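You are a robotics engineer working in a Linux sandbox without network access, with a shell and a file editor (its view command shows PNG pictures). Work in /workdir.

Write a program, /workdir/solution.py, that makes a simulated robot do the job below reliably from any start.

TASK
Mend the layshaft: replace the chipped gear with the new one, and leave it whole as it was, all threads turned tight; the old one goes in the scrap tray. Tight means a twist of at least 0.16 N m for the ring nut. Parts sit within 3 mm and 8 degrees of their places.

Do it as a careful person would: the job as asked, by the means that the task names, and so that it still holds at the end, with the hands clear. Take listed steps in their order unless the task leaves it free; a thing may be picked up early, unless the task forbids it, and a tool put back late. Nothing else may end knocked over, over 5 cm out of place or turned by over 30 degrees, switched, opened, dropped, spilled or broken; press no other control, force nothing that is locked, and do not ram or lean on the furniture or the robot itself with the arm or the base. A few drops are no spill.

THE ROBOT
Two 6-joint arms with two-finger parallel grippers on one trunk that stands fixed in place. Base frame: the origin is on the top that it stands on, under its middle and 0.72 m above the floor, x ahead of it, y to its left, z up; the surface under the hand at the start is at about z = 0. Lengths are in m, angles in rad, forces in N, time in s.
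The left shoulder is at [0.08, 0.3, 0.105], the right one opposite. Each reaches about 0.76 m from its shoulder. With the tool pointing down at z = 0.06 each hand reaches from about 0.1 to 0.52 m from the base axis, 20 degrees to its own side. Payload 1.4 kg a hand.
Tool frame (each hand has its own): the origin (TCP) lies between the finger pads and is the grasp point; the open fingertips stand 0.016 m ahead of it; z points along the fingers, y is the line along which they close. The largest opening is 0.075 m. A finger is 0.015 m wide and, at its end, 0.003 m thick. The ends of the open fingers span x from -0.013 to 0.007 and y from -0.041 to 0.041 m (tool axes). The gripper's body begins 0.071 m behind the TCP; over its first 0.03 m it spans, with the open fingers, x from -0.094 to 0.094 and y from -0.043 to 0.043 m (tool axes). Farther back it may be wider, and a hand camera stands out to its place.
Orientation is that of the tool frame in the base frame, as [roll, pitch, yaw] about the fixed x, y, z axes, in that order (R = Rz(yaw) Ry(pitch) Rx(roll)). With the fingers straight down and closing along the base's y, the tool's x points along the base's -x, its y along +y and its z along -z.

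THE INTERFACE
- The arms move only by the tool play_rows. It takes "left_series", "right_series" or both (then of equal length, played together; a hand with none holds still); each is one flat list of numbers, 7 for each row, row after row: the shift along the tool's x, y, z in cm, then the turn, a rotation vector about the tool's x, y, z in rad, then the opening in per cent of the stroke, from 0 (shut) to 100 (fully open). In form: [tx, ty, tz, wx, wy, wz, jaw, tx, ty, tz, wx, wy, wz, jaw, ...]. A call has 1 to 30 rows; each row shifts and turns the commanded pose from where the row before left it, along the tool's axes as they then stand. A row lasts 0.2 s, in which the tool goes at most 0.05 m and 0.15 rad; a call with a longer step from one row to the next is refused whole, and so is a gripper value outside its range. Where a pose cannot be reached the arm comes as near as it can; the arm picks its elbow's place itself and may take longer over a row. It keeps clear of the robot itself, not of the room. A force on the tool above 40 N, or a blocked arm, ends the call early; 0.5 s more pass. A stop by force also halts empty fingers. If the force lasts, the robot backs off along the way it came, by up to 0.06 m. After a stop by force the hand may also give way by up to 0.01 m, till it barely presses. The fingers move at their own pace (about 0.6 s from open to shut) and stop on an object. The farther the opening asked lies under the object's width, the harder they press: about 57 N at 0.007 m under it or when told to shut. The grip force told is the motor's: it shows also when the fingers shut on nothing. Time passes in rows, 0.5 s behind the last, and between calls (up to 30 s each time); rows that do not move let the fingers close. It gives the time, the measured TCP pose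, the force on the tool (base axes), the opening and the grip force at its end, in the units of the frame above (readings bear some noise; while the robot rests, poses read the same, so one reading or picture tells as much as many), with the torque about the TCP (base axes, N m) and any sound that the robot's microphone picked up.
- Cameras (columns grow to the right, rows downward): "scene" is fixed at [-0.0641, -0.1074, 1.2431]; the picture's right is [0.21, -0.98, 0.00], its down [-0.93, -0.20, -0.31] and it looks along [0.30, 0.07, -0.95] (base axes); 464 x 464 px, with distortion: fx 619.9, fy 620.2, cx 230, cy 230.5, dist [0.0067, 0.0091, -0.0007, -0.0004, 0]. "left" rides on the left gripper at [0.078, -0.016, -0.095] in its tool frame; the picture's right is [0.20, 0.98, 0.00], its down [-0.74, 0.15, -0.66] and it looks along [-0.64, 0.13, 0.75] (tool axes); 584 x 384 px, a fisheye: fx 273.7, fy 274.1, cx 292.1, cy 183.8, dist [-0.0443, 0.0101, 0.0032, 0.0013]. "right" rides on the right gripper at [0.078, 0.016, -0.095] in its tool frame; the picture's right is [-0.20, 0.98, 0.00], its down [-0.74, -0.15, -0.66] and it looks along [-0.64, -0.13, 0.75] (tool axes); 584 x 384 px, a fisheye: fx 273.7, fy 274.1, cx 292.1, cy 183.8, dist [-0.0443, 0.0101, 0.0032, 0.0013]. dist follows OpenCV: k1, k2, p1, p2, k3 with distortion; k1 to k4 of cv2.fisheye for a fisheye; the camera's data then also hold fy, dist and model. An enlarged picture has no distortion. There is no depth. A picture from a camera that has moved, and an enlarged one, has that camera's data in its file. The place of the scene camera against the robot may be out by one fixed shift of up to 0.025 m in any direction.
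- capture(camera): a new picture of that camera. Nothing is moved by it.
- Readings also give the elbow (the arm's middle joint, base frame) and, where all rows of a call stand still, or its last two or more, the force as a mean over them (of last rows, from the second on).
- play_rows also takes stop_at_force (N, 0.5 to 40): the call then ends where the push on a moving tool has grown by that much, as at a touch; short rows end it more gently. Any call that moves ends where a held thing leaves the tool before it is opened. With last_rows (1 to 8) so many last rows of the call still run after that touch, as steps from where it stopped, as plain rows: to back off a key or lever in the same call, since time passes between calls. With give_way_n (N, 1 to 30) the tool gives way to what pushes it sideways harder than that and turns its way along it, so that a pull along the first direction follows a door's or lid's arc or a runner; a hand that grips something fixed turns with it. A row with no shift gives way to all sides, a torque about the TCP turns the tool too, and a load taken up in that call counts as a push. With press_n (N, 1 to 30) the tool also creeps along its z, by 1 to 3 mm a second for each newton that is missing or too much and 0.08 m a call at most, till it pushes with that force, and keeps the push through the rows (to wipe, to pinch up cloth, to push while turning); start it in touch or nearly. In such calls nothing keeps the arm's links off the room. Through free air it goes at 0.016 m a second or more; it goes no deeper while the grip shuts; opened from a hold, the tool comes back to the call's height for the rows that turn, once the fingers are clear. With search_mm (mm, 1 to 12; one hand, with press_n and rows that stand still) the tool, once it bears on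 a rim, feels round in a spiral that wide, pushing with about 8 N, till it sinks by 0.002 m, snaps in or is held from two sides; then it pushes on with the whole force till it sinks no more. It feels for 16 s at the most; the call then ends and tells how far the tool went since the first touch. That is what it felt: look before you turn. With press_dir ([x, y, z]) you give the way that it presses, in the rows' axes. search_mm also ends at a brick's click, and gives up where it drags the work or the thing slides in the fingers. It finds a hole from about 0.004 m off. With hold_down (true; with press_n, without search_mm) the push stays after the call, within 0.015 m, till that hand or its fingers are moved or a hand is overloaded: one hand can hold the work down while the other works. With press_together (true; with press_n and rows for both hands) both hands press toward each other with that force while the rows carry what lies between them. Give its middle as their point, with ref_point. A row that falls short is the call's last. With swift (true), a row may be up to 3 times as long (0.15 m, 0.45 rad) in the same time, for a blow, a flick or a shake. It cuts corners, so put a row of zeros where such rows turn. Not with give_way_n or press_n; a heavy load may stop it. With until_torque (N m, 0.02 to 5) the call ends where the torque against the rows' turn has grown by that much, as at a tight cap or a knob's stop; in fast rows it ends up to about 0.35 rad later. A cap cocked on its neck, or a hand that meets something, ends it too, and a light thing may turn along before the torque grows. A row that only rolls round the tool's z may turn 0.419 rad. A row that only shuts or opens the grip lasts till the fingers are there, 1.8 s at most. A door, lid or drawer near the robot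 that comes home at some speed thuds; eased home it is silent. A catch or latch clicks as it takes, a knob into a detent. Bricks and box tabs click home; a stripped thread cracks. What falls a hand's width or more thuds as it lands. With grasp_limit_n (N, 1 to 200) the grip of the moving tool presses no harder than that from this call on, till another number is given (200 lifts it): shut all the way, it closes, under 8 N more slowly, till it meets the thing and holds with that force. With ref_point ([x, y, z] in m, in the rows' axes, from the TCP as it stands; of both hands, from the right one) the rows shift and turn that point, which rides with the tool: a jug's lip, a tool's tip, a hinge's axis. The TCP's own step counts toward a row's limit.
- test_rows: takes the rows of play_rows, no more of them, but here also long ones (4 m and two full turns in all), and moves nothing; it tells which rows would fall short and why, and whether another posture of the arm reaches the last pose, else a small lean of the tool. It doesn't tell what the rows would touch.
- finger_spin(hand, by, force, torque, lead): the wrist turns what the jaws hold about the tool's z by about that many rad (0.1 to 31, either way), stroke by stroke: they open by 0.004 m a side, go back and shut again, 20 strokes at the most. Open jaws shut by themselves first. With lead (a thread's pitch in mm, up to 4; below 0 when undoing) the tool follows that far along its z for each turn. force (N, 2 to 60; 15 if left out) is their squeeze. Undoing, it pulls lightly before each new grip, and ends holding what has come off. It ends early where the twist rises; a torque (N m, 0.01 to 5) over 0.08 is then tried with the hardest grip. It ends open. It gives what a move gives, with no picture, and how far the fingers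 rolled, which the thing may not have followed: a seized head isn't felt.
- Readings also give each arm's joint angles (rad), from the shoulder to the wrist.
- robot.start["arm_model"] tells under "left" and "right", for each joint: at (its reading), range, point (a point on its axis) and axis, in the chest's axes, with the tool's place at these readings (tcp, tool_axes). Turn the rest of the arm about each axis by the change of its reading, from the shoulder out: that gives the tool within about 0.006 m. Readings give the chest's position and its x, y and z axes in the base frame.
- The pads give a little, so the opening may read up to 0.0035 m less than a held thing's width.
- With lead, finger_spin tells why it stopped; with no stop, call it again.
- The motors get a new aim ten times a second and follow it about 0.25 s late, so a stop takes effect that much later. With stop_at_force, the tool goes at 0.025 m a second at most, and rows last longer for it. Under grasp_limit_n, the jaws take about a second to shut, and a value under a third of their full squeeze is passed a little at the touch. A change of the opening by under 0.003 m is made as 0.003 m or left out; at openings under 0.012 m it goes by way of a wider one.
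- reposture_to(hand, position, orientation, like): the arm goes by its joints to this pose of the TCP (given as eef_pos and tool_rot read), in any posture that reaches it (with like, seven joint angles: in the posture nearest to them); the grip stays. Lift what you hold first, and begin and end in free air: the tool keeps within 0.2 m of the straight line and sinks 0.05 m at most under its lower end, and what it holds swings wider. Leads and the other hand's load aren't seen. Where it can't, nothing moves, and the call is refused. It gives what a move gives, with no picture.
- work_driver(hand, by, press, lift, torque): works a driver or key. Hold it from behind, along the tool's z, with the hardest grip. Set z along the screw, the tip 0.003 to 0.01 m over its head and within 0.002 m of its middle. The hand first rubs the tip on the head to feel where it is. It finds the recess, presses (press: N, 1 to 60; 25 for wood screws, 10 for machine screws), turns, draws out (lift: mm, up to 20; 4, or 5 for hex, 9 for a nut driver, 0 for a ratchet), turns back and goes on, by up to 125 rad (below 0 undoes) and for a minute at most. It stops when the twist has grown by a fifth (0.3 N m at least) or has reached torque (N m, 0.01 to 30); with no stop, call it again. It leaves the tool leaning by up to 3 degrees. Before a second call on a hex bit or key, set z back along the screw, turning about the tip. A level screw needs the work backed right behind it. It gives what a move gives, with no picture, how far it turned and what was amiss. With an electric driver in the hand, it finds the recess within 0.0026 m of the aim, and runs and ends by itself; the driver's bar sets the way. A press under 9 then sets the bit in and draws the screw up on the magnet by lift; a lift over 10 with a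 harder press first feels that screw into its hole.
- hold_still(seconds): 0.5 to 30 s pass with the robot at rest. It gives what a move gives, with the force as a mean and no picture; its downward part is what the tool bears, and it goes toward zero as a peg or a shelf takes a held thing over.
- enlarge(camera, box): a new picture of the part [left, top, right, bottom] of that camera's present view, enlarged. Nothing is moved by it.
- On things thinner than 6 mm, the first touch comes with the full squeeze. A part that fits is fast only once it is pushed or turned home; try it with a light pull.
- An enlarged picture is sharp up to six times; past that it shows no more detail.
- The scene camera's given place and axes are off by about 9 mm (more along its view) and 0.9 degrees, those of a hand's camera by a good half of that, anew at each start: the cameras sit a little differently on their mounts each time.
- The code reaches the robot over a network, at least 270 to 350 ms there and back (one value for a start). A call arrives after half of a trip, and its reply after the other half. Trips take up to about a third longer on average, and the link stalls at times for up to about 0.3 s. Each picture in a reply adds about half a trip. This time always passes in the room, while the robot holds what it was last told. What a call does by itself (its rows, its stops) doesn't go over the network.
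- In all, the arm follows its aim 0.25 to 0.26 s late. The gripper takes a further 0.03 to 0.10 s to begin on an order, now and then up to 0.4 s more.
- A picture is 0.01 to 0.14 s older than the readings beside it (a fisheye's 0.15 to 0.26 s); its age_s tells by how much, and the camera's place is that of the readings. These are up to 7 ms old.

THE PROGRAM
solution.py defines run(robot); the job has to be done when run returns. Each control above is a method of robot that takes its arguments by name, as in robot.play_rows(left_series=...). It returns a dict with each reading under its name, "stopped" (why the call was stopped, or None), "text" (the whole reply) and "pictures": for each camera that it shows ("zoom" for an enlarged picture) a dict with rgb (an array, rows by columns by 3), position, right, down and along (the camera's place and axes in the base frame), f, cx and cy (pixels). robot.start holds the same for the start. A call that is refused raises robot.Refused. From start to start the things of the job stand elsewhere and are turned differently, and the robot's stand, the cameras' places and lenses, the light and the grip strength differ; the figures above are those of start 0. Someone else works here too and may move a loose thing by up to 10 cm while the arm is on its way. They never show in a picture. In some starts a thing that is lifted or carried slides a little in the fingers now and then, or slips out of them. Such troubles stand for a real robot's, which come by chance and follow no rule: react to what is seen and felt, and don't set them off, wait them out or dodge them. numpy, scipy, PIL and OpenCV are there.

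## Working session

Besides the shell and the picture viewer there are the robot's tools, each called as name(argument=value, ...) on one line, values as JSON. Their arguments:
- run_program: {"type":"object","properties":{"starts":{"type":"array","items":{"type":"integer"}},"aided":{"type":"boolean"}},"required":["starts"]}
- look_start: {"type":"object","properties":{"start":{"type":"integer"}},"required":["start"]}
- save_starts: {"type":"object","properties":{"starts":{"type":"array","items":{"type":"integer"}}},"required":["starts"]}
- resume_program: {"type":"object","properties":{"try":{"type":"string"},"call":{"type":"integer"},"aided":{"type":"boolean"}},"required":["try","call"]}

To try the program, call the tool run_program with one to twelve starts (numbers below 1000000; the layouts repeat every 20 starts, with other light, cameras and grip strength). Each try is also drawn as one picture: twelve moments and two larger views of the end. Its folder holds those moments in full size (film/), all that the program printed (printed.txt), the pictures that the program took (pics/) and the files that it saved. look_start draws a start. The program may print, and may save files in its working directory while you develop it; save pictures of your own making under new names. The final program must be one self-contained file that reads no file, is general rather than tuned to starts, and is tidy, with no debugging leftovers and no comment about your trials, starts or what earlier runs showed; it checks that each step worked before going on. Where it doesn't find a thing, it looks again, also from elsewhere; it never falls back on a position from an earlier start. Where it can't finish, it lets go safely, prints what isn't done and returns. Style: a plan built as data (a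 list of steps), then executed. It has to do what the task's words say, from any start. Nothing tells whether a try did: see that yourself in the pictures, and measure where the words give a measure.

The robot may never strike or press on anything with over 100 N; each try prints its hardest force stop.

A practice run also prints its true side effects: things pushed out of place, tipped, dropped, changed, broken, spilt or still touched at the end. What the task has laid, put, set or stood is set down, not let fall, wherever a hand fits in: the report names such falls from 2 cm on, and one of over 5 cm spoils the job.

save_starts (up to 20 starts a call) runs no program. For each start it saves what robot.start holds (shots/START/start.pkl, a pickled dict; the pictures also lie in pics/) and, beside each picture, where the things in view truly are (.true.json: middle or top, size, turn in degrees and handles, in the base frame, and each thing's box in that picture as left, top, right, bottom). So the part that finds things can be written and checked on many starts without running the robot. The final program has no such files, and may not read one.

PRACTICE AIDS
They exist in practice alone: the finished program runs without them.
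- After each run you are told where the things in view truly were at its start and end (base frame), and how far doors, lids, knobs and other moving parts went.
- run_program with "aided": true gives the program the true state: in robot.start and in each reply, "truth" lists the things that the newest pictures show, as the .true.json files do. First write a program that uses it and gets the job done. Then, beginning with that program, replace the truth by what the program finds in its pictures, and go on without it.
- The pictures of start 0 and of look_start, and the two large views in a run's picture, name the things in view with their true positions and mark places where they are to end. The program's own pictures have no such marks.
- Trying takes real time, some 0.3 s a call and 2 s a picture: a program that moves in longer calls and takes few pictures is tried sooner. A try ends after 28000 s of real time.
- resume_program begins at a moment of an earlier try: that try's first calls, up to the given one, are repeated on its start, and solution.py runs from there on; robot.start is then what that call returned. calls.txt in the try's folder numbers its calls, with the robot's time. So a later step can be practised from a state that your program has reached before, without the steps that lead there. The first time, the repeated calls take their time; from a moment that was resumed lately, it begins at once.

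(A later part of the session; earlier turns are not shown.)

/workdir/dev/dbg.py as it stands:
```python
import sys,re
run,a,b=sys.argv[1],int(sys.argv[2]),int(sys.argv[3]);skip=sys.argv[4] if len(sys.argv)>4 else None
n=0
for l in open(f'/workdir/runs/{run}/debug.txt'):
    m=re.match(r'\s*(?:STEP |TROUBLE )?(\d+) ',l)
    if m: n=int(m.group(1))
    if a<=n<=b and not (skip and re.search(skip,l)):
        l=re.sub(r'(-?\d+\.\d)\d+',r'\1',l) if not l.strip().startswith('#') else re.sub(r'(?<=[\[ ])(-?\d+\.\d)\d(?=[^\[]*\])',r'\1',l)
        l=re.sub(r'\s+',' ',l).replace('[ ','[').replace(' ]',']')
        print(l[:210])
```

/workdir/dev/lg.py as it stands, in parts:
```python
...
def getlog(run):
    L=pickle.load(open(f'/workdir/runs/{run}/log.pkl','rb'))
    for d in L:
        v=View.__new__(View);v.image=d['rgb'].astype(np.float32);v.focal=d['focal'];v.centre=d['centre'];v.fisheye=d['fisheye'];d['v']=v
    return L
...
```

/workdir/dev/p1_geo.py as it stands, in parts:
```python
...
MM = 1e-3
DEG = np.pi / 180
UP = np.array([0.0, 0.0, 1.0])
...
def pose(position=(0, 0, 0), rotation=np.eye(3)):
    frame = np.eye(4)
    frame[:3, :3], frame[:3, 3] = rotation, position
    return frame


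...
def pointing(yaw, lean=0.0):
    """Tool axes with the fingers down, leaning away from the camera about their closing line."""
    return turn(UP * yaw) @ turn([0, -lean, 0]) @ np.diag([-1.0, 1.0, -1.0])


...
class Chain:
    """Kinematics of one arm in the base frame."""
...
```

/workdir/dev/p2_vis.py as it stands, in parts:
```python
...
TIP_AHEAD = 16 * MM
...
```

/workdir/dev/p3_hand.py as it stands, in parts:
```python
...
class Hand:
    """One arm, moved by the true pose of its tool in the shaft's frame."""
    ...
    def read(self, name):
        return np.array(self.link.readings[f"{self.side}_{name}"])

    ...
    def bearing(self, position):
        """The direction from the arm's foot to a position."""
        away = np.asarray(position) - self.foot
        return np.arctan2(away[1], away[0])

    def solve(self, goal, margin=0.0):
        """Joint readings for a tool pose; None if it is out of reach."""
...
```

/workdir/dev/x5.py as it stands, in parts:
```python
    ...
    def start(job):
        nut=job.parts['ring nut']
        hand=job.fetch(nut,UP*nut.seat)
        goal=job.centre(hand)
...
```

```bash
cd /workdir; python3 dev/dbg.py 017_start1 395 452
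```

```text
 395 put_on/fetch l p [-60.6 174.1 36.8] yaw -41 ln 14 lag [1.7 -0.6 3.0 -0.1 0.0 0.3] F [-0.5 0.4 -3.4] Mz -0.0 w 33.7 32.2 
 #109 bearing 0.88 [-61.1 174.5 34.7] tilt [-0.0 -0.4] yaw 101.9 in tool [1.1 -0.0 17.9] true [-60. 173. 37.5] -59.0 0 
 397 put_on/travel l p [1.8 0.3 139.5] yaw -52 ln 14 lag [-1.3 -0.8 -1.5 0.0 0.1 -0.4] F [-5. 6.5 -4.5] Mz -0.0 w 33.7 33.2 
 #110 plate [31 32 34 38] [0.5 0.7 0.3 -0.1 -0.1 0.1] 
 #111 bearing 0.81 [2.1 1.1 137.9] tilt [-0.3 0.0] yaw 90.4 in tool [1.2 -0.0 17.8] true [3. 0. 137.5] -70.0 0 
 400 mount/put_on l p [-0.7 -0.0 131.8] yaw -53 ln 14 lag [1.0 -0.4 2.1 -0.3 -0.3 -0.1] F [5.9 -6.6 3.5] Mz 0.0 w 33.7 32.8 
 #112 plate [30 35 36 41] [0.6 0.4 -0.2 0.1 0.1 0.0] 
 #113 bearing 0.82 [-1.4 0.5 128.5] tilt [0.4 -0.5] yaw 89.9 in tool [1.1 0.0 17.8] true [-1. 0. 127.5] -71.0 1 
 403 mount/put_on l p [0.7 -1.9 135.0] yaw -53 ln 14 lag [-0.3 1.3 -0.9 0.1 0.1 0.2] F [1. 0. -0.7] Mz 0.0 w 33.7 33.1 
 #114 plate [32 34 35 37] [0.4 0.4 -0.3 0.1 0.1 0.0] 
 #115 bearing 0.81 [0.0 -1.2 132.7] tilt [-0.0 0.0] yaw 89.6 in tool [1.1 0. 17.8] true [1. -2. 131.5] -71.0 0 
 406 mount/put_on l p [0.7 -0.0 133.7] yaw -53 ln 14 lag [-0.3 -0.4 0.3 -0.1 -0.0 0.0] F [7.6 -9. 3.] Mz 0.0 w 33.7 33.0 
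 #116 plate [32 35 35 39] [-0.8 0.4 -0.4 0.1 0.1 -0.1] 
 #117 bearing 0.81 [-1.0 -0.0 131.6] tilt [0.1 -0.1] yaw 89.5 in tool [1.1 0. 17.8] true [-1. -1. 130.5] -71.0 0 
 409 mount/put_on l p [0.2 -0.2 133.8] yaw -53 ln 14 lag [0.1 -0.3 0.1 0.0 -0.0 0.2] F [7. -8.3 3.6] Mz 0.0 w 33.7 32.6 
 410 slide/feel l p [-0.9 -0.1 103.7] yaw -53 ln 14 lag [1.3 -0.4 -1.7 -0.1 -0.1 0.3] F [6. -6.7 5.5] Mz -0.0 w 33.7 32.0 
 411 put_on/release/set_jaw l p [1.2 -1.5 104.8] yaw -53 ln 15 lag [-0.7 0.8 -2.7 0.4 0.3 0.2] F [-6.6 7.7 -4.2] Mz 0.0 w 44.8 0.1 
 412 put_on/release l p [0.6 -2.1 139.9] yaw -53 ln 15 lag [-0.1 1.5 -1.9 0.4 0.2 0.3] F [-5.5 7.1 -4.6] Mz 0.0 w 44.8 0.0 
 413 put_on/release/set_jaw l p [-0.4 -0.8 138.7] yaw -53 ln 14 lag [0.8 0.2 -0.6 0.2 0.0 0.3] F [3.2 -5.7 3.4] Mz 0.0 w 74.7 0.1 
 #118 plate [32 33 35 38] [0.2 0.0 -0.0 0.0 0.1 -0.0] 
 #119 bearing 0.70 [0.0 -0.0 102.4] tilt [-0.0 0.0] yaw 89.5 in tool [10.2 0.2 51.2] true [0. 0. 102.5] -71.0 0 
STEP 415 screw_on ring nut cpu 54 t 756.4 
 416 park/travel l p [78.9 347.0 109.5] yaw -1 ln 3 lag [-0.5 -0.0 -2.0 0.3 0.3 -0.1] F [0.7 0.6 1.4] Mz 0.0 w 74.7 0.0 
 417 fetch/travel r p [46.6 27.6 65.1] yaw 45 ln 0 lag [-0.8 2.0 2.4 -0.0 0.0 0.3] F [1. 1.3 2.1] Mz -0.0 w 75.1 0.0 
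 #120 ring nut 0.35 [41.0 23.9 38.0] tilt [1.5 0.3] yaw 0.0 in tool [6.5 1.3 43.0] true [-86. -77. 20.5] -135.0 90 
 419 fetch/settle r p [41.9 22.8 61.4] yaw 46 ln 1 lag [-0.9 0.9 3.7 0.4 -0.5 0.1] F [2.9 3.7 1.1] Mz -0.1 w 42.2 0.0 
 420 fetch/settle r p [41.6 24.5 65.1] yaw 46 ln 0 lag [-0.4 -0.6 0.0 -0.0 0.1 -0.1] F [6.1 4.7 2.1] Mz -0.0 w 42.2 0.0 
 421 put_on/fetch r p [40.4 23.8 57.6] yaw 46 ln 0 lag [0.6 0.0 -1.5 0.0 -0.0 -0.1] F [-0.9 -1.1 -0.6] Mz 0.0 w 42.2 0.1 
 422 fetch/feel r p [41.6 25.1 42.6] yaw 46 ln 0 lag [-0.5 -1.2 -2.5 -0.0 0.0 -0.1] F [1.2 1.3 1.7] Mz -0.0 w 42.2 0.0 
 423 fetch/settle r p [40.4 24.3 38.5] yaw 45 ln 0 lag [0.6 -0.4 1.5 0.1 -0.1 0.2] F [6. 5.7 1.4] Mz -0.0 w 42.2 0.1 
 424 put_on/fetch/set_jaw r p [40.9 24.7 39.2] yaw 46 ln 0 lag [0.1 -0.7 0.8 -0.0 0.0 0.1] F [1.8 2.1 0.7] Mz 0.0 w 0.7 0.0 
TROUBLE 424 the fingers missed the ring nut 
STEP 424 let_go cpu 55 t 775.0 
 425 attempt/let_go/set_jaw r p [41.2 24.4 39.2] yaw 46 ln 0 lag [-0.1 -0.4 0.8 -0.0 0.0 0.1] F [1.2 -0.4 -0.1] Mz -0.0 w 12.9 0.0 
 426 attempt/let_go r p [40.1 24.1 137.7] yaw 46 ln 6 lag [1.1 0.3 0.2 -0. 0.2 -0.0] F [-2.4 -3.1 -3.3] Mz -0.0 w 12.9 0.1 
 427 attempt/let_go/set_jaw r p [39.9 23.3 137.0] yaw 46 ln 6 lag [1.3 1. 0.9 0.2 0.2 -0.0] F [3.6 3.8 1.1] Mz -0.0 w 74.4 0.0 
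STEP 427 screw_on ring nut cpu 55 t 780.4 
 428 fetch/travel r p [43.0 24.2 73.0] yaw 45 ln 1 lag [-1.8 -0.2 -2.9 -0.4 0.3 0.2] F [-1. 0.1 2.7] Mz -0.0 w 74.4 0.1 
 #121 ring nut 0.33 [46.6 27.8 30.1] tilt [2.8 1.9] yaw 0.1 in tool [-4.6 -0.1 58.9] true [-86. -77. 20.5] -135.0 90 
 430 fetch/settle r p [46.1 28.1 70.1] yaw 46 ln 1 lag [0.4 -0.3 2.9 0.1 -0.5 -0.] F [-1.9 -2.9 -2.] Mz 0.0 w 42.2 0.1 
 431 fetch/settle r p [47.0 27.7 72.9] yaw 46 ln 0 lag [-0.4 0.0 0.0 0.1 -0.1 -0.0] F [6.8 6.2 2.9] Mz -0.0 w 42.2 0.0 
 432 put_on/fetch r p [45.7 28.9 47.7] yaw 46 ln 0 lag [0.8 -1.1 0.4 0.0 -0.1 -0.2] F [7.6 6.3 1.7] Mz 0.0 w 42.2 0.0 
 433 fetch/feel r p [43.8 28.1 30.8] yaw 46 ln 0 lag [2.8 -0.3 1.3 0.1 0.0 -0.2] F [6.4 4.6 0.8] Mz -0.0 w 42.2 0.0 
 434 fetch/settle r p [48.8 29.5 33.6] yaw 46 ln 1 lag [-2.0 -1.5 -1.5 -0.4 0.4 -0.0] F [-5.4 -4.4 -0.9] Mz 0.0 w 42.2 0.0 
 435 fetch/settle r p [46.7 27.4 32.3] yaw 46 ln 0 lag [-0.0 0.3 -0.2 0.0 -0.0 -0.0] F [-4.8 -3.8 -1.2] Mz -0.0 w 42.2 0.2 
 436 put_on/fetch/set_jaw r p [46.0 26.1 30.8] yaw 46 ln 0 lag [0.5 1.5 1.3 0.2 -0.2 0.0] F [3.3 4.1 0.7] Mz 0.0 w 0.4 0.1 
TROUBLE 436 the fingers missed the ring nut 
STEP 436 let_go cpu 55 t 793.2 
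 437 attempt/let_go/set_jaw r p [45.9 26.0 31.1] yaw 46 ln 0 lag [0.7 1.7 1. 0.2 -0.2 0.0] F [-2.7 -2.7 -1.] Mz 0.0 w 12.2 0.1 
 438 attempt/let_go r p [56.1 37.6 138.2] yaw 46 ln 9 lag [-9.6 -10.9 -0.1 -2.1 2.3 -0.1] F [4.7 5.4 1.2] Mz 0.0 w 12.2 0.1 
 439 attempt/let_go/set_jaw r p [56.8 38.7 138.0] yaw 46 ln 9 lag [-10.2 -12.1 0.1 -2.3 2.3 -0.1] F [3.8 3.4 0.8] Mz -0.0 w 74.7 0.2 
STEP 439 screw_on ring nut cpu 55 t 798.9 
 440 fetch/travel r p [30.7 12.5 68.3] yaw 46 ln 3 lag [15.3 14.6 -6.1 2.1 -2.0 -0.1] F [1.5 0.5 2.2] Mz 0.0 w 74.7 0.1 
 #122 ring nut 0.26 [34.8 24.2 30.6] tilt [3.2 1.9] yaw 0.1 in tool [-13.1 5.2 53.0] true [-86. -77. 20.5] -135.0 90 
TROUBLE 441 the ring nut is not where it should be 
STEP 441 let_go cpu 56 t 800.6 
 442 attempt/let_go/set_jaw r p [31.2 12.0 67.9] yaw 45 ln 3 lag [14.8 15.2 -5.8 2.1 -2.1 -0.0] F [-3. -2.6 0.1] Mz 0.0 w 74.7 0.1 
 443 attempt/let_go r p [37.9 17.2 132.3] yaw 45 ln 4 lag [-6.4 -4.9 5.6 -0.8 1.1 0.0] F [5.6 4.4 1.7] Mz 0.0 w 74.7 0.2 
 444 attempt/let_go/set_jaw r p [37.9 17.2 132.3] yaw 45 ln 4 lag [-6.4 -4.9 5.6 -0.8 1.1 0.0] F [4.6 4.7 1.5] Mz 0.0 w 74.7 0.1 
STEP 444 screw_on ring nut cpu 56 t 805.9 
 445 lookouts/travel r p [52.2 34.3 151.9] yaw 46 ln 10 lag [-5.2 -6.1 -1.8 -1.5 1.5 -0.1] F [-8.9 -7.4 -7.] Mz 0.0 w 74.7 0.0 
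 #124 ring nut 0.45 [18.3 15.4 12.0] tilt [-0.4 1.7] yaw -0.0 in tool [61.4 10.9 147.1] true [-86. -77. 20.5] -135.0 90 
 448 fetch/travel r p [28.2 22.4 137.5] yaw 47 ln 5 lag [-9.0 -6.0 -93.4 -3.5 3.0 0.5] F [7.1 5. 1.3] Mz 0.0 w 74.7 0.0 
 #125 ring nut 0.24 [31.6 19.7 8.4] tilt [-1.6 2.7] yaw -0.0 in tool [10.1 -4.8 144.6] true [-86. -77. 20.5] -135.0 90 
TROUBLE 449 the ring nut is not where it should be 
STEP 449 let_go cpu 57 t 810.0 
 450 attempt/let_go/set_jaw r p [28.2 22.4 137.5] yaw 47 ln 5 lag [-9.0 -6.0 -93.4 -3.5 3.0 0.5] F [5. 4.3 -1.] Mz 0.0 w 74.7 0.0 
 451 attempt/let_go r p [28.1 22.3 137.2] yaw 47 ln 5 lag [0.1 0.1 0.7 0.0 -0.0 -0.] F [-0.3 -0.4 -2.7] Mz 0.0 w 74.7 0.0 
 452 attempt/let_go/set_jaw r p [28.1 22.3 137.2] yaw 47 ln 5 lag [0.1 0.1 0.7 0.0 -0.0 -0.] F [-1.5 0. -3.4] Mz 0.0 w 74.7 0.0 
STEP 452 screw_on ring nut cpu 57 t 813.7 
```

```bash
cd /workdir; ls runs/017_start1; grep -nE "^ *(38|41|42|438|440|448|449)\b" runs/017_start1/calls.txt | cut -c1-700; python3 dev/dbg.py 017_start1 196 203
```

```text
calls.txt
debug.txt
film
film.png
log.pkl
pics
printed.txt
solution.py
state.pkl
38:38 61.2 s play_rows
41:41 63.5 s play_rows
42:42 64.6 s play_rows
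438:438 797.5 s play_rows
440:440 800.6 s play_rows
448:448 810.0 s play_rows
449:449 810.3 s enlarge
 196 stance/travel r p [1.0 3.2 137.3] yaw 48 ln 1 lag [-0.9 -3.1 0.6 -0.3 0.5 -0.6] F [2.7 4.2 2.1] Mz 0.0 w 38.1 0.1 
 197 unscrew/stroke r p [-2.4 -3.4 123.4] yaw -13 ln 1 lag [2.2 3.2 0.0 0.4 -0.7 0.1] F [-4.4 -4. -2.5] Mz 0.0 w 38.1 0.0 
 #40 plate [31 49 50 57] [-2.7 -0.7 0.7 0.1 -0.2 0.1] 
 #41 ring nut 0.43 [0.4 0.3 121.1] tilt [0.5 -0.5] yaw 119.7 in tool [-0.8 4.3 19.2] true [0. 0. 121.5] -105.0 0 
 200 stroke/settle r p [0.0 -0.4 124.0] yaw -13 ln 0 lag [-0.0 0.4 -0.9 -0.0 0.0 0.2] F [-4.1 -3.6 -3.4] Mz 0.0 w 38.1 0.0 
 201 unscrew/stroke/set_jaw r p [0.8 0.5 123.3] yaw -13 ln 0 lag [-0.8 -0.4 -0.2 -0.4 0.0 0.4] F [-1.5 0. 0.7] Mz -0.0 w 26.6 55.9 
 202 unscrew/stroke r p [10.8 19.3 121.7] yaw 68 ln 5 lag [-10.2 -18.0 1.7 -4.7 2.1 0.4] F [0. 0.4 -0.4] Mz 0.0 w 0.0 42.2 stopped in row 14 (right hand): the held thing left the tool; the commanded pose is now
 203 attempt/unscrew r p [9.8 18.8 125.2] yaw 107 ln 5 lag [-9.4 -17.5 2.8 -4.7 1.5 0.7] F [2.8 4.3 -0.2] Mz -0.0 w 0.0 42.1 
```

```bash
cd /workdir; cat > dev/t16.py <<'E'
exec(open('/workdir/dev/lg.py').read());exec(open('/workdir/dev/p3_hand.py').read())
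def hand_of(run,side):
    st=pickle.load(open(f'/workdir/runs/{run}/state.pkl','rb'));v=pickle.loads(st[max(st)])['hands'][side]
    h=Hand.__new__(Hand);h.__dict__.update(v);h.chain=Chain.__new__(Chain);h.chain.__dict__.update(v['chain']);return h
np.set_printoptions(precision=3)
L=getlog('017_start1');h=hand_of('017_start1','right');print(h.chain.limits.T,h.offsets,h.chain.axes,h.chain.points)
for k in (1,2,3,4,5,6,7,16,18,20,32,40,41,120,122,123,125): print(k,L[k]['call'],L[k]['side'],L[k]['q'])
for z in(116,124,138):
  for roll in(-60,0,60):
    print(z,roll,h.solve(pose(UP*z*MM,pointing(h.bearing(np.zeros(3))+roll*DEG))@pose(-UP*TIP_AHEAD)))
E
python3 dev/t16.py; grep -n "limit\|range" dev/kin.py | head
```

```text
[[-2.583 -1.536  0.035 -1.536  0.035 -2.059]
 [ 3.019  2.059  3.054  1.536  3.107  2.059]] [ 0.007  0.015 -0.01   0.071  0.039 -0.008] [[ 0.     0.     1.   ]
 [-0.004  1.     0.   ]
 [-0.004  1.     0.   ]
 [-0.004  1.     0.   ]
 [-1.    -0.004 -0.008]
 [ 0.008  0.004 -1.   ]] [[ 0.06  -0.3    0.064]
 [ 0.08  -0.3    0.105]
 [ 0.191 -0.299  0.345]
 [ 0.442 -0.298  0.372]
 [ 0.482 -0.298  0.298]
 [ 0.442 -0.298  0.262]]
1 5 right [ 0.777  0.483  0.953  1.463  1.574 -0.007]
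2 7 right [0.777 0.428 1.066 1.473 1.546 0.049]
3 9 right [0.7   0.396 1.127 1.478 1.571 0.843]
4 11 right [0.712 0.426 1.138 1.477 1.545 0.435]
5 13 right [ 0.805  0.443  1.115  1.475  1.508 -0.361]
6 15 right [ 0.805  0.443  1.115  1.475  1.508 -0.361]
7 17 right [0.771 0.476 1.087 1.471 1.527 0.03 ]
16 39 right [0.691 0.389 1.311 1.436 1.51  0.946]
18 49 right [0.682 0.389 1.323 1.382 1.529 0.946]
20 66 right [0.679 0.389 1.309 1.365 1.538 0.942]
32 159 right [ 0.895  0.4    1.215  1.449  1.541 -0.929]
40 198 right [0.675 0.379 1.306 1.382 1.532 0.949]
41 199 right [0.675 0.379 1.306 1.382 1.532 0.949]
120 418 right [0.745 0.703 1.035 1.321 1.532 0.012]
122 441 right [0.747 0.66  1.105 1.347 1.532 0.01 ]
123 446 right [0.747 0.604 0.831 1.447 1.532 0.01 ]
125 449 right [0.768 0.572 0.948 1.459 1.529 0.012]
116 -60 [0.686 0.384 1.331 1.354 1.533 0.952]
116 0 [0.792 0.471 1.206 1.393 1.532 0.011]
116 60 [ 0.897  0.376  1.342  1.351  1.532 -0.932]
124 -60 [0.686 0.388 1.294 1.388 1.533 0.952]
124 0 [0.792 0.476 1.165 1.428 1.532 0.011]
124 60 [ 0.897  0.38   1.305  1.385  1.532 -0.932]
138 -60 [0.686 0.397 1.224 1.448 1.533 0.952]
138 0 [0.792 0.49  1.088 1.491 1.532 0.011]
138 60 [ 0.897  0.389  1.236  1.445  1.532 -0.932]
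7:        s.at=np.array(m['at'])[k]; s.rng=np.array(m['range'])[k]
14:        for i in range(6):
29:    for i in range(20):
39:        for yaw in range(-150,91,30):
```

```bash
cd /workdir; cat > solution.py <<'E'
def run(robot):
    print(robot.start["text"][:900]); print(robot.start.get("stopped"))
E

```

```text
(no output)
```

resume_program(try="017_start1", call=448, aided=true)

```text
start 1: the program ran to its end; ended at 810 s after 0 calls; force stops 0; side effects: none; picture: runs/018_start1/film.png
truly, at the start (base frame, m): large gear middle [0.32, -0.05, 0.052], turned -90.0 degrees; new gear middle [0.413, -0.199, 0.018], turned 161.0 degrees; small gear middle [0.32, -0.05, 0.096], turned -90.0 degrees; bronze spacer middle [0.32, -0.05, 0.063], turned -90.0 degrees; shaft bearing middle [0.32, -0.05, 0.108], turned -90.0 degrees; ring nut middle [0.32, -0.05, 0.119], turned -90.0 degrees; chipped gear middle [0.32, -0.05, 0.074], turned -90.0 degrees; scrap tray top [0.249, -0.203, 0.016], turned -88.0 degrees; scrap tray middle [0.249, -0.203, 0.026], turned -88.0 degrees; leaflet middle [0.601, -0.133, 0.133], turned -91.0 degrees; splined shaft middle [0.32, -0.05, 0.069], turned -90.0 degrees; gearbox board middle [0.325, -0.05, 0.01], turned -90.0 degrees; mudguard middle [0.503, -0.698, 0.069], turned -90.0 degrees
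truly, at the end (base frame, m): large gear middle [0.32, -0.05, 0.052], turned -90.0 degrees; new gear middle [0.32, -0.05, 0.074], turned -150.0 degrees; small gear middle [0.32, -0.05, 0.096], turned -90.0 degrees; shaft bearing middle [0.32, -0.05, 0.108], turned -71.0 degrees; ring nut middle [0.234, -0.127, 0.026], turned -135.0 degrees; chipped gear middle [0.252, -0.203, 0.022], turned -107.0 degrees; splined shaft middle [0.32, -0.05, 0.069], turned -90.0 degrees; gearbox board middle [0.325, -0.05, 0.01], turned -90.0 degrees; scrap tray middle [0.25, -0.205, 0.026], turned -88.0 degrees; leaflet middle [0.601, -0.133, 0.133], turned -91.0 degrees
time: 810.0
left_eef_pos: [0.3978, 0.2979, 0.1256]
left_tool_rot: [-3.131, 0.004, -3.133]
left_force: [0.2, 0.2, 0.5]
left_wrist_torque: [0.01, 0.03, 0.02]
left_width: 0.0747
left_grasp_force: 0.0
left_joint angles: [0.0, 0.428, 0.0, 1.3, 1.41, 1.56, 0.009]
left_elbow: [0.1899, 0.3001, 0.3449]
right_eef_pos: [0.3425, -0.017, 0.1554]
right_tool_rot: [3.098, 0.163, -2.386]
right_force: [6.4, 5.4, 1.4]
right_wrist_torque: [0.44, -0.44, 0.06]
right_width: 0.0747
right_grasp_force: 0.1
right_joint angles: [0.768, 0.572, 0.0, 0.948, 1.459, 1.529, 0.012]
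right_elbow: [0.177, -0.1869, 0.3271]
right hand out of reach, approached as far as the arm can: row 3 (row 3: joint 4 at its end (1 is at the shoulder); short by 0.009 m and 0.035 rad)
right joints allow a turn about the tool's z of: [2.094, -2.094]
chest position: [-0.0, 0.0002, 0.1051]
chest axes: [[1.0, 0.0, 0.0], [0.0, 1.0, 0.0], [0.0, 0.0
None
```

```bash
cd /workdir; grep -E "calib" runs/017_start{0,5,8,13,15}/debug.txt | cut -c1-120;  python3 dev/dbg.py 017_start15 285 325 'plate'
```

```text
runs/017_start0/debug.txt:    calib 0.74 [-0.55 -0.31  1.33  1.66 -0.85 -1.64] [-0.15 -0.43  0.14] [-313.32  -49.45    0
runs/017_start0/debug.txt:    calib 0.74 [ 0.28 -0.03  0.2   0.73  0.35  3.23] [ 0.2   0.38 -0.06] [-317.42  -45.52   -0
runs/017_start5/debug.txt:    calib 0.75 [ 0.29  0.59 -0.31  2.43  0.69  3.43] [ 0.98 -0.01 -0.24] [-310.95   48.09    0
runs/017_start5/debug.txt:    calib 0.93 [-0.09  0.92 -1.93 -1.22 -0.96 -0.53] [-0.21  0.37 -0.06] [-330.41   55.67    0
runs/017_start8/debug.txt:    calib 0.57 [0.66 0.34 0.08 3.07 4.5  0.45] [ 0.32  0.38 -0.12] [-261.33   54.62    0.02]
runs/017_start8/debug.txt:    calib 0.68 [ 0.45 -0.3   0.1  -1.18  0.94  3.64] [-0.26  0.8   0.12] [-274.96   53.03   -0
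runs/017_start13/debug.txt:    calib 0.66 [ 0.01  0.54 -0.08 -0.02  0.77  1.85] [ 1.03 -0.7  -0.21] [-271.88  -52.98   -
runs/017_start13/debug.txt:    calib 0.58 [ 0.4  -0.72  0.61 -2.16  0.79  2.  ] [-0.48  0.82  0.14] [-277.87  -45.39   -
runs/017_start15/debug.txt:    calib 0.73 [-0.89 -0.11  0.65  1.03  0.75 -1.57] [ 1.62 -0.7  -0.19] [-320.24   -3.28   -
runs/017_start15/debug.txt:    calib 0.65 [ 0.01  0.06  0.17 -2.54 -0.8  -0.73] [0.49 0.77 0.06] [-331.21    1.24   -0.0
 286 mount/put_on l p [-1.2 0.7 134.2] yaw -48 ln 10 lag [0.9 -0.4 0.7 -0.4 -0.0 -0.1] F [4. -3.9 2.] Mz 0.0 w 28.4 35.2 
 #76 spacer 0.70 [-0.5 1.1 130.7] tilt [0.1 -0.4] yaw 119.9 in tool [0.3 0.1 19.0] true [-1. 1. 131.] -59.0 1 
 289 mount/put_on l p [0.8 0.8 133.7] yaw -48 ln 10 lag [-1.0 -0.7 1.2 -0.1 -0.0 -0.0] F [-5.7 5.4 -4.8] Mz 0.0 w 28.4 34.7 
 #78 spacer 0.70 [0.3 -1.1 132.1] tilt [-0.1 0.1] yaw 119.4 in tool [0.3 0.1 19.0] true [0. -1. 132.] -60.0 0 
 292 mount/put_on l p [-0.6 -1.4 135.2] yaw -49 ln 10 lag [0.4 1.4 -0.2 0.1 0.1 0.4] F [-3.8 3.8 -3.9] Mz -0.0 w 28.4 34.9 
 #80 spacer 0.69 [-0.0 -0.7 131.9] tilt [-0.0 0.1] yaw 119.4 in tool [0.2 0.1 19.0] true [0. -1. 132.] -60.0 0 
 295 slide/feel l p [-0.9 -1.1 83.4] yaw -49 ln 11 lag [0.6 1.2 -2.3 0.2 0.1 0.3] F [3.7 -4.8 7.7] Mz 0.0 w 28.4 34.5 
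 296 put_on/release/set_jaw l p [-1.8 -1.7 83.2] yaw -49 ln 11 lag [1.5 1.7 -2.1 0.4 0.0 0.4] F [2.5 -3.9 6.] Mz 0.0 w 40.4 0.1 
 297 put_on/release l p [-1.6 -1.7 138.5] yaw -49 ln 11 lag [1.3 1.6 -0.5 0.7 0.1 0.6] F [-5.4 5.3 -4.3] Mz 0.0 w 40.4 0.1 
 298 put_on/release/set_jaw l p [-1.3 -0.8 137.0] yaw -49 ln 10 lag [1.0 0.8 1. 0.3 -0.1 0.5] F [4.2 -4.9 2.7] Mz -0.0 w 75.0 0.2 
 #82 spacer 0.56 [-0.5 0.3 80.7] tilt [0.0 -0.0] yaw 119.4 in tool [9.6 2.8 70.5] true [-1. 0. 80.] -60.0 0 
STEP 300 mount small gear cpu 37 t 588.6 
 301 fetch/travel l p [10.6 170.7 45.4] yaw -5 ln 10 lag [0.1 -0.1 -2.3 -0.1 0.1 0.0] F [1. -0.1 1.3] Mz 0.0 w 75.0 0.0 
 #83 small gear 0.03 [2.1 173.9 12.7] tilt [-2.7 -1.0] yaw 136.0 in tool [14.4 2.4 46.6] true [-4. 269. 14.] -49.0 0 
TROUBLE 302 the small gear is not where it should be 
STEP 302 let_go cpu 39 t 593.7 
 303 attempt/let_go/set_jaw l p [10.6 170.7 45.4] yaw -5 ln 10 lag [0.1 -0.1 -2.3 -0.1 0.1 0.0] F [0.2 -1. 0.7] Mz -0.0 w 75.0 0.1 
 304 attempt/let_go l p [11.5 171.1 137.3] yaw -5 ln 10 lag [-0.8 -0.4 0.6 0.1 0.1 0.1] F [-0.3 0.8 -1.7] Mz 0.0 w 75.0 0.0 
 305 attempt/let_go/set_jaw l p [11.4 170.8 137.3] yaw -5 ln 10 lag [-0.7 -0.1 0.6 0.1 0.1 0.1] F [-1.1 0.6 -2.3] Mz -0.0 w 75.0 0.0 
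STEP 305 mount small gear cpu 39 t 600.4 
 306 lookouts/travel l p [10.5 170.7 150.0] yaw -24 ln 8 lag [-0.3 -0.1 -0.0 -0.1 0.0 -0.7] F [3.1 -1. 2.3] Mz 0.0 w 75.0 0.1 
 #85 small gear 0.85 [-3.1 270.1 10.2] tilt [0.5 -0.3] yaw 131.0 in tool [72.3 84.5 147.2] true [-4. 269. 14.] -49.0 0 
 309 fetch/travel l p [-2.9 271.4 43.8] yaw -7 ln 10 lag [0.3 -1.3 -0.5 -0.1 -0.1 0.2] F [0.7 -0.9 2.5] Mz 0.0 w 75.0 0.0 
 #86 small gear 0.84 [-2.2 268.5 8.7] tilt [0.7 -0.5] yaw 131.2 in tool [4.9 -2.8 50.7] true [-4. 269. 14.] -49.0 0 
 311 fetch/settle l p [-2.3 268.0 42.8] yaw -7 ln 10 lag [0.5 0.3 1. 0.1 -0.0 0.3] F [4.3 0.8 0.6] Mz -0.0 w 57.1 0.0 
 312 put_on/fetch l p [-1.9 267.7 29.2] yaw -7 ln 10 lag [0.1 0.6 -1.4 0.2 -0.0 -0.0] F [-0.3 0. 2.1] Mz -0.0 w 57.1 0.0 
 313 fetch/feel l p [-1.7 267.4 12.9] yaw -7 ln 10 lag [0.0 0.9 -1.1 0.1 -0.2 0.0] F [0.9 0.4 2.2] Mz -0.0 w 57.1 0.0 
 314 put_on/fetch/set_jaw l p [-1.1 267.3 12.4] yaw -7 ln 10 lag [-0.5 1.0 -0.6 0.0 -0.1 0.1] F [0.5 0.9 0.5] Mz -0.0 w 42.1 34.7 
 315 put_on/fetch l p [-0.7 267.8 35.2] yaw -7 ln 10 lag [-0.9 0.5 1.5 0.0 -0.2 0.0] F [0.1 0.1 -3.2] Mz -0.0 w 42.1 34.6 
 #87 small gear 0.77 [-1.6 268.0 31.6] tilt [-2.0 -0.0] yaw 132.9 in tool [1.4 0.1 19.4] true [-5. 270. 36.] -47.0 3 
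 317 put_on/travel l p [0.8 -0.6 139.0] yaw -49 ln 10 lag [-0.1 -0.1 -1.0 0.0 0.4 -0.3] F [-5. 5.1 -4.6] Mz 0.0 w 42.1 35.3 
 #89 small gear 0.73 [0.4 -0.2 135.7] tilt [-1.8 1.4] yaw 90.5 in tool [1.3 0.1 19.6] true [0. 0. 136.] -90.0 2 
TROUBLE 319 the left hand does not reach a pose 
STEP 319 let_go cpu 44 t 622.3 
 320 set_down/travel l p [10.2 169.8 52.6] yaw -25 ln 8 lag [0.4 -0.2 -2.8 -0.1 -0.0 0.2] F [-0.6 -0.2 0.8] Mz 0.0 w 42.1 34.8 
 #90 small gear 0.76 [9.5 170.2 48.9] tilt [-0.1 -0.1] yaw 114.1 in tool [1.3 0.1 19.5] true [8. 172. 52.] -66.0 0 
 322 set_down/feel l p [8.9 170.4 14.2] yaw -25 ln 8 lag [1.7 -0.8 0.2 -0.2 -0.1 0.2] F [-4.3 2.6 0.3] Mz 0.0 w 42.1 35.1 stopped in row 15 (left hand): the force on the tool changed by as much as was asked; th
 323 set_down/feel l p [9.0 170.3 13.9] yaw -25 ln 8 lag [1.5 -0.7 0.0 -0.2 -0.1 0.2] F [-3.1 0.9 1.] Mz 0.0 w 42.1 34.9 stopped in row 3 (left hand): the force on the tool changed by as much as was asked; the 
 324 set_down/release/set_jaw l p [9.4 170.2 14.1] yaw -25 ln 8 lag [1.2 -0.6 -0.1 -0.2 -0.1 0.2] F [-4. 1.9 0.7] Mz 0.0 w 53.0 0.0 
 325 set_down/release l p [9.9 170.0 42.4] yaw -26 ln 7 lag [0.7 -0.4 1.4 -0.2 -0.2 0.3] F [0. 0.1 -2.8] Mz 0.0 w 53.0 0.3 
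```

```bash
cd /workdir; python3 dev/dbg.py 017_start15 355 432 'plate|set_jaw|settle'
```

```text
 355 put_on/fetch l p [-60.1 171.5 37.9] yaw -32 ln 10 lag [-1.3 -0.4 1.8 0.0 0.0 -0.0] F [-1.5 1. -3.8] Mz 0.0 w 33.5 34.9 
 #101 bearing 0.80 [-61.5 172.4 35.5] tilt [0.2 -0.4] yaw 136.4 in tool [2.0 -0.0 18.0] true [-63. 173. 37.5] -43.0 0 
 357 put_on/travel l p [0.7 -0.9 139.4] yaw -48 ln 11 lag [0.4 -0.2 -1.4 0.0 0.4 -0.0] F [-4.7 5.3 -3.1] Mz 0.0 w 33.5 34.6 
 #103 bearing 0.74 [0.8 0.8 137.1] tilt [-0.6 -0.0] yaw 120.6 in tool [2.0 0.0 18.0] true [1. 0. 136.5] -59.0 0 
 360 mount/put_on l p [0.4 -0.0 134.3] yaw -48 ln 10 lag [0.6 -1.1 0. -0.2 -0.0 -0.0] F [1.7 -1.7 2.1] Mz 0.0 w 33.5 34.6 
 #105 bearing 0.75 [-1.1 1.0 132.0] tilt [0.1 -0.2] yaw 120.1 in tool [2.0 0.0 18.0] true [-1. 0. 131.5] -60.0 0 
 363 mount/put_on l p [1.6 -2.0 134.6] yaw -48 ln 11 lag [-0.5 0.8 -0.2 0.0 0.0 0.0] F [1.5 -1.4 2.5] Mz 0.0 w 33.5 34.5 
 #107 bearing 0.74 [0.2 -0.6 131.8] tilt [0.0 -0.1] yaw 120.1 in tool [2.0 0.0 18.0] true [0. -1. 131.5] -60.0 0 
 366 slide/feel l p [0.6 -0.9 104.3] yaw -48 ln 10 lag [0.3 -0.1 -2. -0.3 -0.2 0.1] F [3.6 -5.2 8.] Mz 0.0 w 33.5 34.9 
 368 put_on/release l p [1.4 -2.1 138.3] yaw -48 ln 11 lag [-0.3 0.8 -0.3 0.2 -0.1 0.1] F [0.9 -0.3 0.2] Mz 0.0 w 44.5 0.0 
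 #109 bearing 0.67 [0.1 0.2 102.5] tilt [-0.1 0.1] yaw 120.0 in tool [9.8 0.9 50.6] true [0. 0. 102.5] -60.0 0 
STEP 371 screw_on ring nut cpu 56 t 705.4 
 372 park/travel l p [78.0 294.7 115.1] yaw -1 ln 2 lag [1.5 -1.3 -1.7 -0.1 0.0 -0.1] F [3.9 0.5 2.2] Mz 0.0 w 74.5 0.0 
 373 fetch/travel r p [0.7 -10.9 160.8] yaw 49 ln 12 lag [0.0 -0.3 -0.4 -0.2 -0.1 0.0] F [-5.7 -5.5 -5.8] Mz -0.0 w 75.0 0.0 
 #110 ring nut 0.00 [-10.2 -11.2 122.0] tilt [-3.8 3.] yaw 119.3 in tool [15.4 7.9 52.4] true [163. -126. 7.5] -121.0 134 
TROUBLE 374 the ring nut is not where it should be 
STEP 374 let_go cpu 57 t 714.5 
 376 attempt/let_go r p [0.7 -10.9 160.8] yaw 49 ln 12 lag [-0. -0. -0. 0. -0. -0.] F [-4.3 -3.1 -2.3] Mz -0.0 w 75.0 0.1 
STEP 377 screw_on ring nut cpu 57 t 718.4 
 378 search_shaft/travel r p [1.2 -0.1 138.2] yaw 50 ln 6 lag [-1.1 0.2 -0.2 -0.3 0.1 0.1] F [-5.9 -6.6 -4.7] Mz 0.0 w 75.0 0.1 
 #112 ring nut 0.00 [-6.7 -5.1 113.1] tilt [-0.5 0.6] yaw 90.0 in tool [12.1 4.0 38.9] true [163. -126. 7.5] -121.0 134 
 #113 ring nut 0.24 [-8.8 -4.9 123.8] tilt [-0.9 0.4] yaw 90.0 in tool [12.1 5.8 28.1] true [163. -126. 7.5] -121.0 134 
 #114 ring nut 0.09 [-8.4 -7.8 130.9] tilt [-0.3 1.1] yaw 90.0 in tool [13.2 3.6 20.9] true [163. -126. 7.5] -121.0 134 
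 383 lookouts/travel r p [-0.1 -10.7 149.2] yaw 49 ln 7 lag [0.4 -1.3 0.7 0.5 -0.1 -0.2] F [4.7 6.3 4.7] Mz -0.0 w 75.0 0.1 
 #116 ring nut 0.37 [147.1 -122.1 22.1] tilt [-2.4 -0.4] yaw 0.0 in tool [5.5 -183.8 144.2] true [163. -126. 7.5] -121.0 134 
 386 fetch/travel r p [148.7 -124.2 57.8] yaw 5 ln 20 lag [-0.5 2.1 -1.7 0.1 -0.1 -0.2] F [3. 1.3 2.2] Mz -0.0 w 75.0 0.1 
 #117 ring nut 0.29 [149.6 -120.7 16.5] tilt [-2.8 1.3] yaw -0.1 in tool [12.9 3.4 55.3] true [163. -126. 7.5] -121.0 134 
TROUBLE 387 the ring nut is not where it should be 
STEP 387 let_go cpu 59 t 728.7 
 389 attempt/let_go r p [148.4 -123.9 137.3] yaw 5 ln 20 lag [0.3 -0.2 0.6 -0.1 0.3 -0.1] F [-6.7 -2.8 -4.7] Mz 0.0 w 75.0 0.0 
STEP 390 screw_on ring nut cpu 59 t 734.3 
 391 lookouts/travel r p [116.0 -136.2 149.1] yaw 23 ln 10 lag [0.0 0.0 0.8 -0.1 0.1 0.8] F [-2.6 0.8 -1.3] Mz -0.0 w 75.0 0.0 
 #119 ring nut 0.35 [152.3 -127.6 21.7] tilt [1.8 2.4] yaw 0.0 in tool [-13.4 -6.6 147.8] true [163. -126. 7.5] -121.0 134 
 394 fetch/travel r p [152.0 -127.3 57.1] yaw 4 ln 19 lag [1.1 -0.1 -1.3 0.2 -0.6 -0.8] F [2. 0.9 2.5] Mz 0.0 w 75.0 0.1 
 #120 ring nut 0.25 [149.0 -121.1 16.3] tilt [1.7 1.5] yaw 0.0 in tool [15.8 6.6 53.6] true [163. -126. 7.5] -121.0 134 
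TROUBLE 395 the ring nut is not where it should be 
STEP 395 let_go cpu 60 t 740.3 
 397 attempt/let_go r p [152.7 -128.0 136.3] yaw 4 ln 20 lag [-0.6 0.6 1.7 -0.1 0.4 0.1] F [-7.1 -2.8 -4.4] Mz 0.0 w 75.0 0.0 
STEP 398 screw_on ring nut cpu 60 t 745.9 
 399 lookouts/travel r p [118.2 -142.1 151.3] yaw 23 ln 10 lag [0.4 -0.0 -1.3 0.1 0.1 0.7] F [-8.1 -4. -5.2] Mz 0.0 w 75.0 0.1 
 #122 ring nut 0.35 [161.0 -124.6 6.7] tilt [-3.1 -2.5] yaw 0.1 in tool [-20.0 0.1 166.4] true [163. -126. 7.5] -121.0 134 
 402 fetch/travel r p [161.0 -124.3 40.9] yaw 4 ln 20 lag [0.8 -0.1 -0.1 -0.0 -0.2 -0.6] F [0.5 0.2 1.9] Mz 0.0 w 75.0 0.0 
 #123 ring nut 0.35 [160.4 -119.8 4.3] tilt [-6.5 -2.5] yaw 0.1 in tool [12.7 4.4 50.2] true [163. -126. 7.5] -121.0 134 
 405 put_on/fetch r p [159.7 -121.0 24.9] yaw 3 ln 20 lag [1.5 1.1 -0.5 0.1 -0.3 0.1] F [0.6 0.6 1.7] Mz 0.0 w 42.1 0.0 
 406 fetch/feel r p [161.4 -120.2 9.9] yaw 3 ln 20 lag [-0.0 0.4 -1.5 0.1 -0.2 0.1] F [-1.4 -1.6 1.1] Mz -0.0 w 42.1 0.1 
 408 put_on/fetch r p [160.8 -120.9 30.5] yaw 3 ln 20 lag [0.4 0.9 2.7 0.5 -0.3 0.2] F [0.5 0.5 -2.9] Mz -0.0 w 27.1 34.8 
 #124 ring nut 0.18 [161.4 -119.8 26.1] tilt [-8.1 -0.9] yaw 0.1 in tool [0.9 1.0 20.4] true [164. -126. 31.5] -119.0 134 
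 #125 ring nut 0.40 [167.4 -120.1 29.0] tilt [-32.0 -1.5] yaw 0.6 in tool [-5.7 0.4 19.6] true [164. -126. 31.5] -119.0 134 
 411 put_on/travel r p [147.1 -110.5 138.4] yaw 7 ln 19 lag [-0.0 0.0 -0.5 -0.1 0.1 0.1] F [0.3 0. -0.9] Mz 0.0 w 0.8 0.0 EXC 
TROUBLE 411 the ring nut slipped out of the fingers 
STEP 411 let_go cpu 63 t 766.0 
 413 attempt/let_go r p [147.1 -110.5 138.4] yaw 7 ln 19 lag [-0. -0. -0. 0. -0. 0.] F [0.5 0.6 0.4] Mz 0.0 w 12.8 0.0 
STEP 414 screw_on ring nut cpu 63 t 769.8 
 415 lookouts/travel r p [112.9 -128.3 149.5] yaw 25 ln 10 lag [-0.1 -0.3 0.4 -0.0 0.4 0.1] F [-4.8 -0.9 -3.4] Mz -0.0 w 75.0 0.1 
 #127 ring nut 0.26 [203.5 -105.7 20.8] tilt [2.8 -0.2] yaw -0.0 in tool [-66.8 -17.8 159.1] true [162. -142. 14.5] 177.0 86 
 #128 ring nut 0.30 [216.4 -103.8 6.2] tilt [0.4 2.5] yaw 0.0 in tool [-76.5 -21.6 175.7] true [162. -142. 14.5] 177.0 86 
 419 fetch/travel r p [218.4 -101.7 44.8] yaw 3 ln 20 lag [-0.8 -1.9 -4.4 -0.5 0.3 -0.2] F [3.4 2.3 6.6] Mz 0.0 w 74.9 0.1 
 #129 ring nut 0.10 [207.3 -99.8 9.9] tilt [2.0 1.] yaw -0.0 in tool [22.4 2.1 44.9] true [170. -142. 8.5] -179.0 90 
TROUBLE 420 the ring nut is not where it should be 
STEP 420 let_go cpu 64 t 777.1 
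 422 attempt/let_go r p [219.1 -101.5 134.6] yaw 3 ln 24 lag [-0.7 -0.2 3.2 0.3 -0.4 0.1] F [-6.1 -3.4 -2.7] Mz 0.0 w 75.0 0.1 
STEP 423 screw_on ring nut cpu 64 t 782.9 
 424 lookouts/travel r p [119.3 -145.4 149.9] yaw 22 ln 10 lag [0.4 0.6 -0.0 0.1 -0.2 0.5] F [5.6 3.5 3.5] Mz -0.0 w 75.0 0.0 
 #131 ring nut 0.28 [236.6 -110.7 22.5] tilt [0.5 0.9] yaw 0.0 in tool [-98.4 -12.5 162.1] true [170. -142. 8.5] -179.0 90 
 #132 ring nut 0.35 [268.1 -109.1 -8.1] tilt [1.5 -1.6] yaw -0.0 in tool [-122.5 -23.0 197.4] true [170. -142. 8.5] -179.0 90 
 428 fetch/travel r p [274.9 -103.7 113.4] yaw 1 ln 34 lag [-4.9 -4.9 2.5 -1.2 1.4 -0.6] F [-10.7 -4.8 -3.4] Mz 0.0 w 75.0 0.1 stopped in row 9 (right hand): the force on the tool passed its limit at 40 N (the 
TROUBLE 428 the right hand was stopped on its way 
STEP 428 let_go cpu 66 t 790.5 
 430 attempt/let_go r p [272.6 -103.7 132.9] yaw 1 ln 35 lag [1.3 -0.3 4.9 0.0 -0.6 -0.0] F [8.7 3.2 2.9] Mz 0.0 w 75.0 0.0 
STEP 431 park cpu 66 t 794.1 
 432 park/travel r p [81.8 -295.9 117.3] yaw 2 ln 1 lag [0.5 0.9 -3.3 0.2 0.4 0.1] F [0. 1.1 2.3] Mz -0.0 w 75.0 0.0 
END 432 
```

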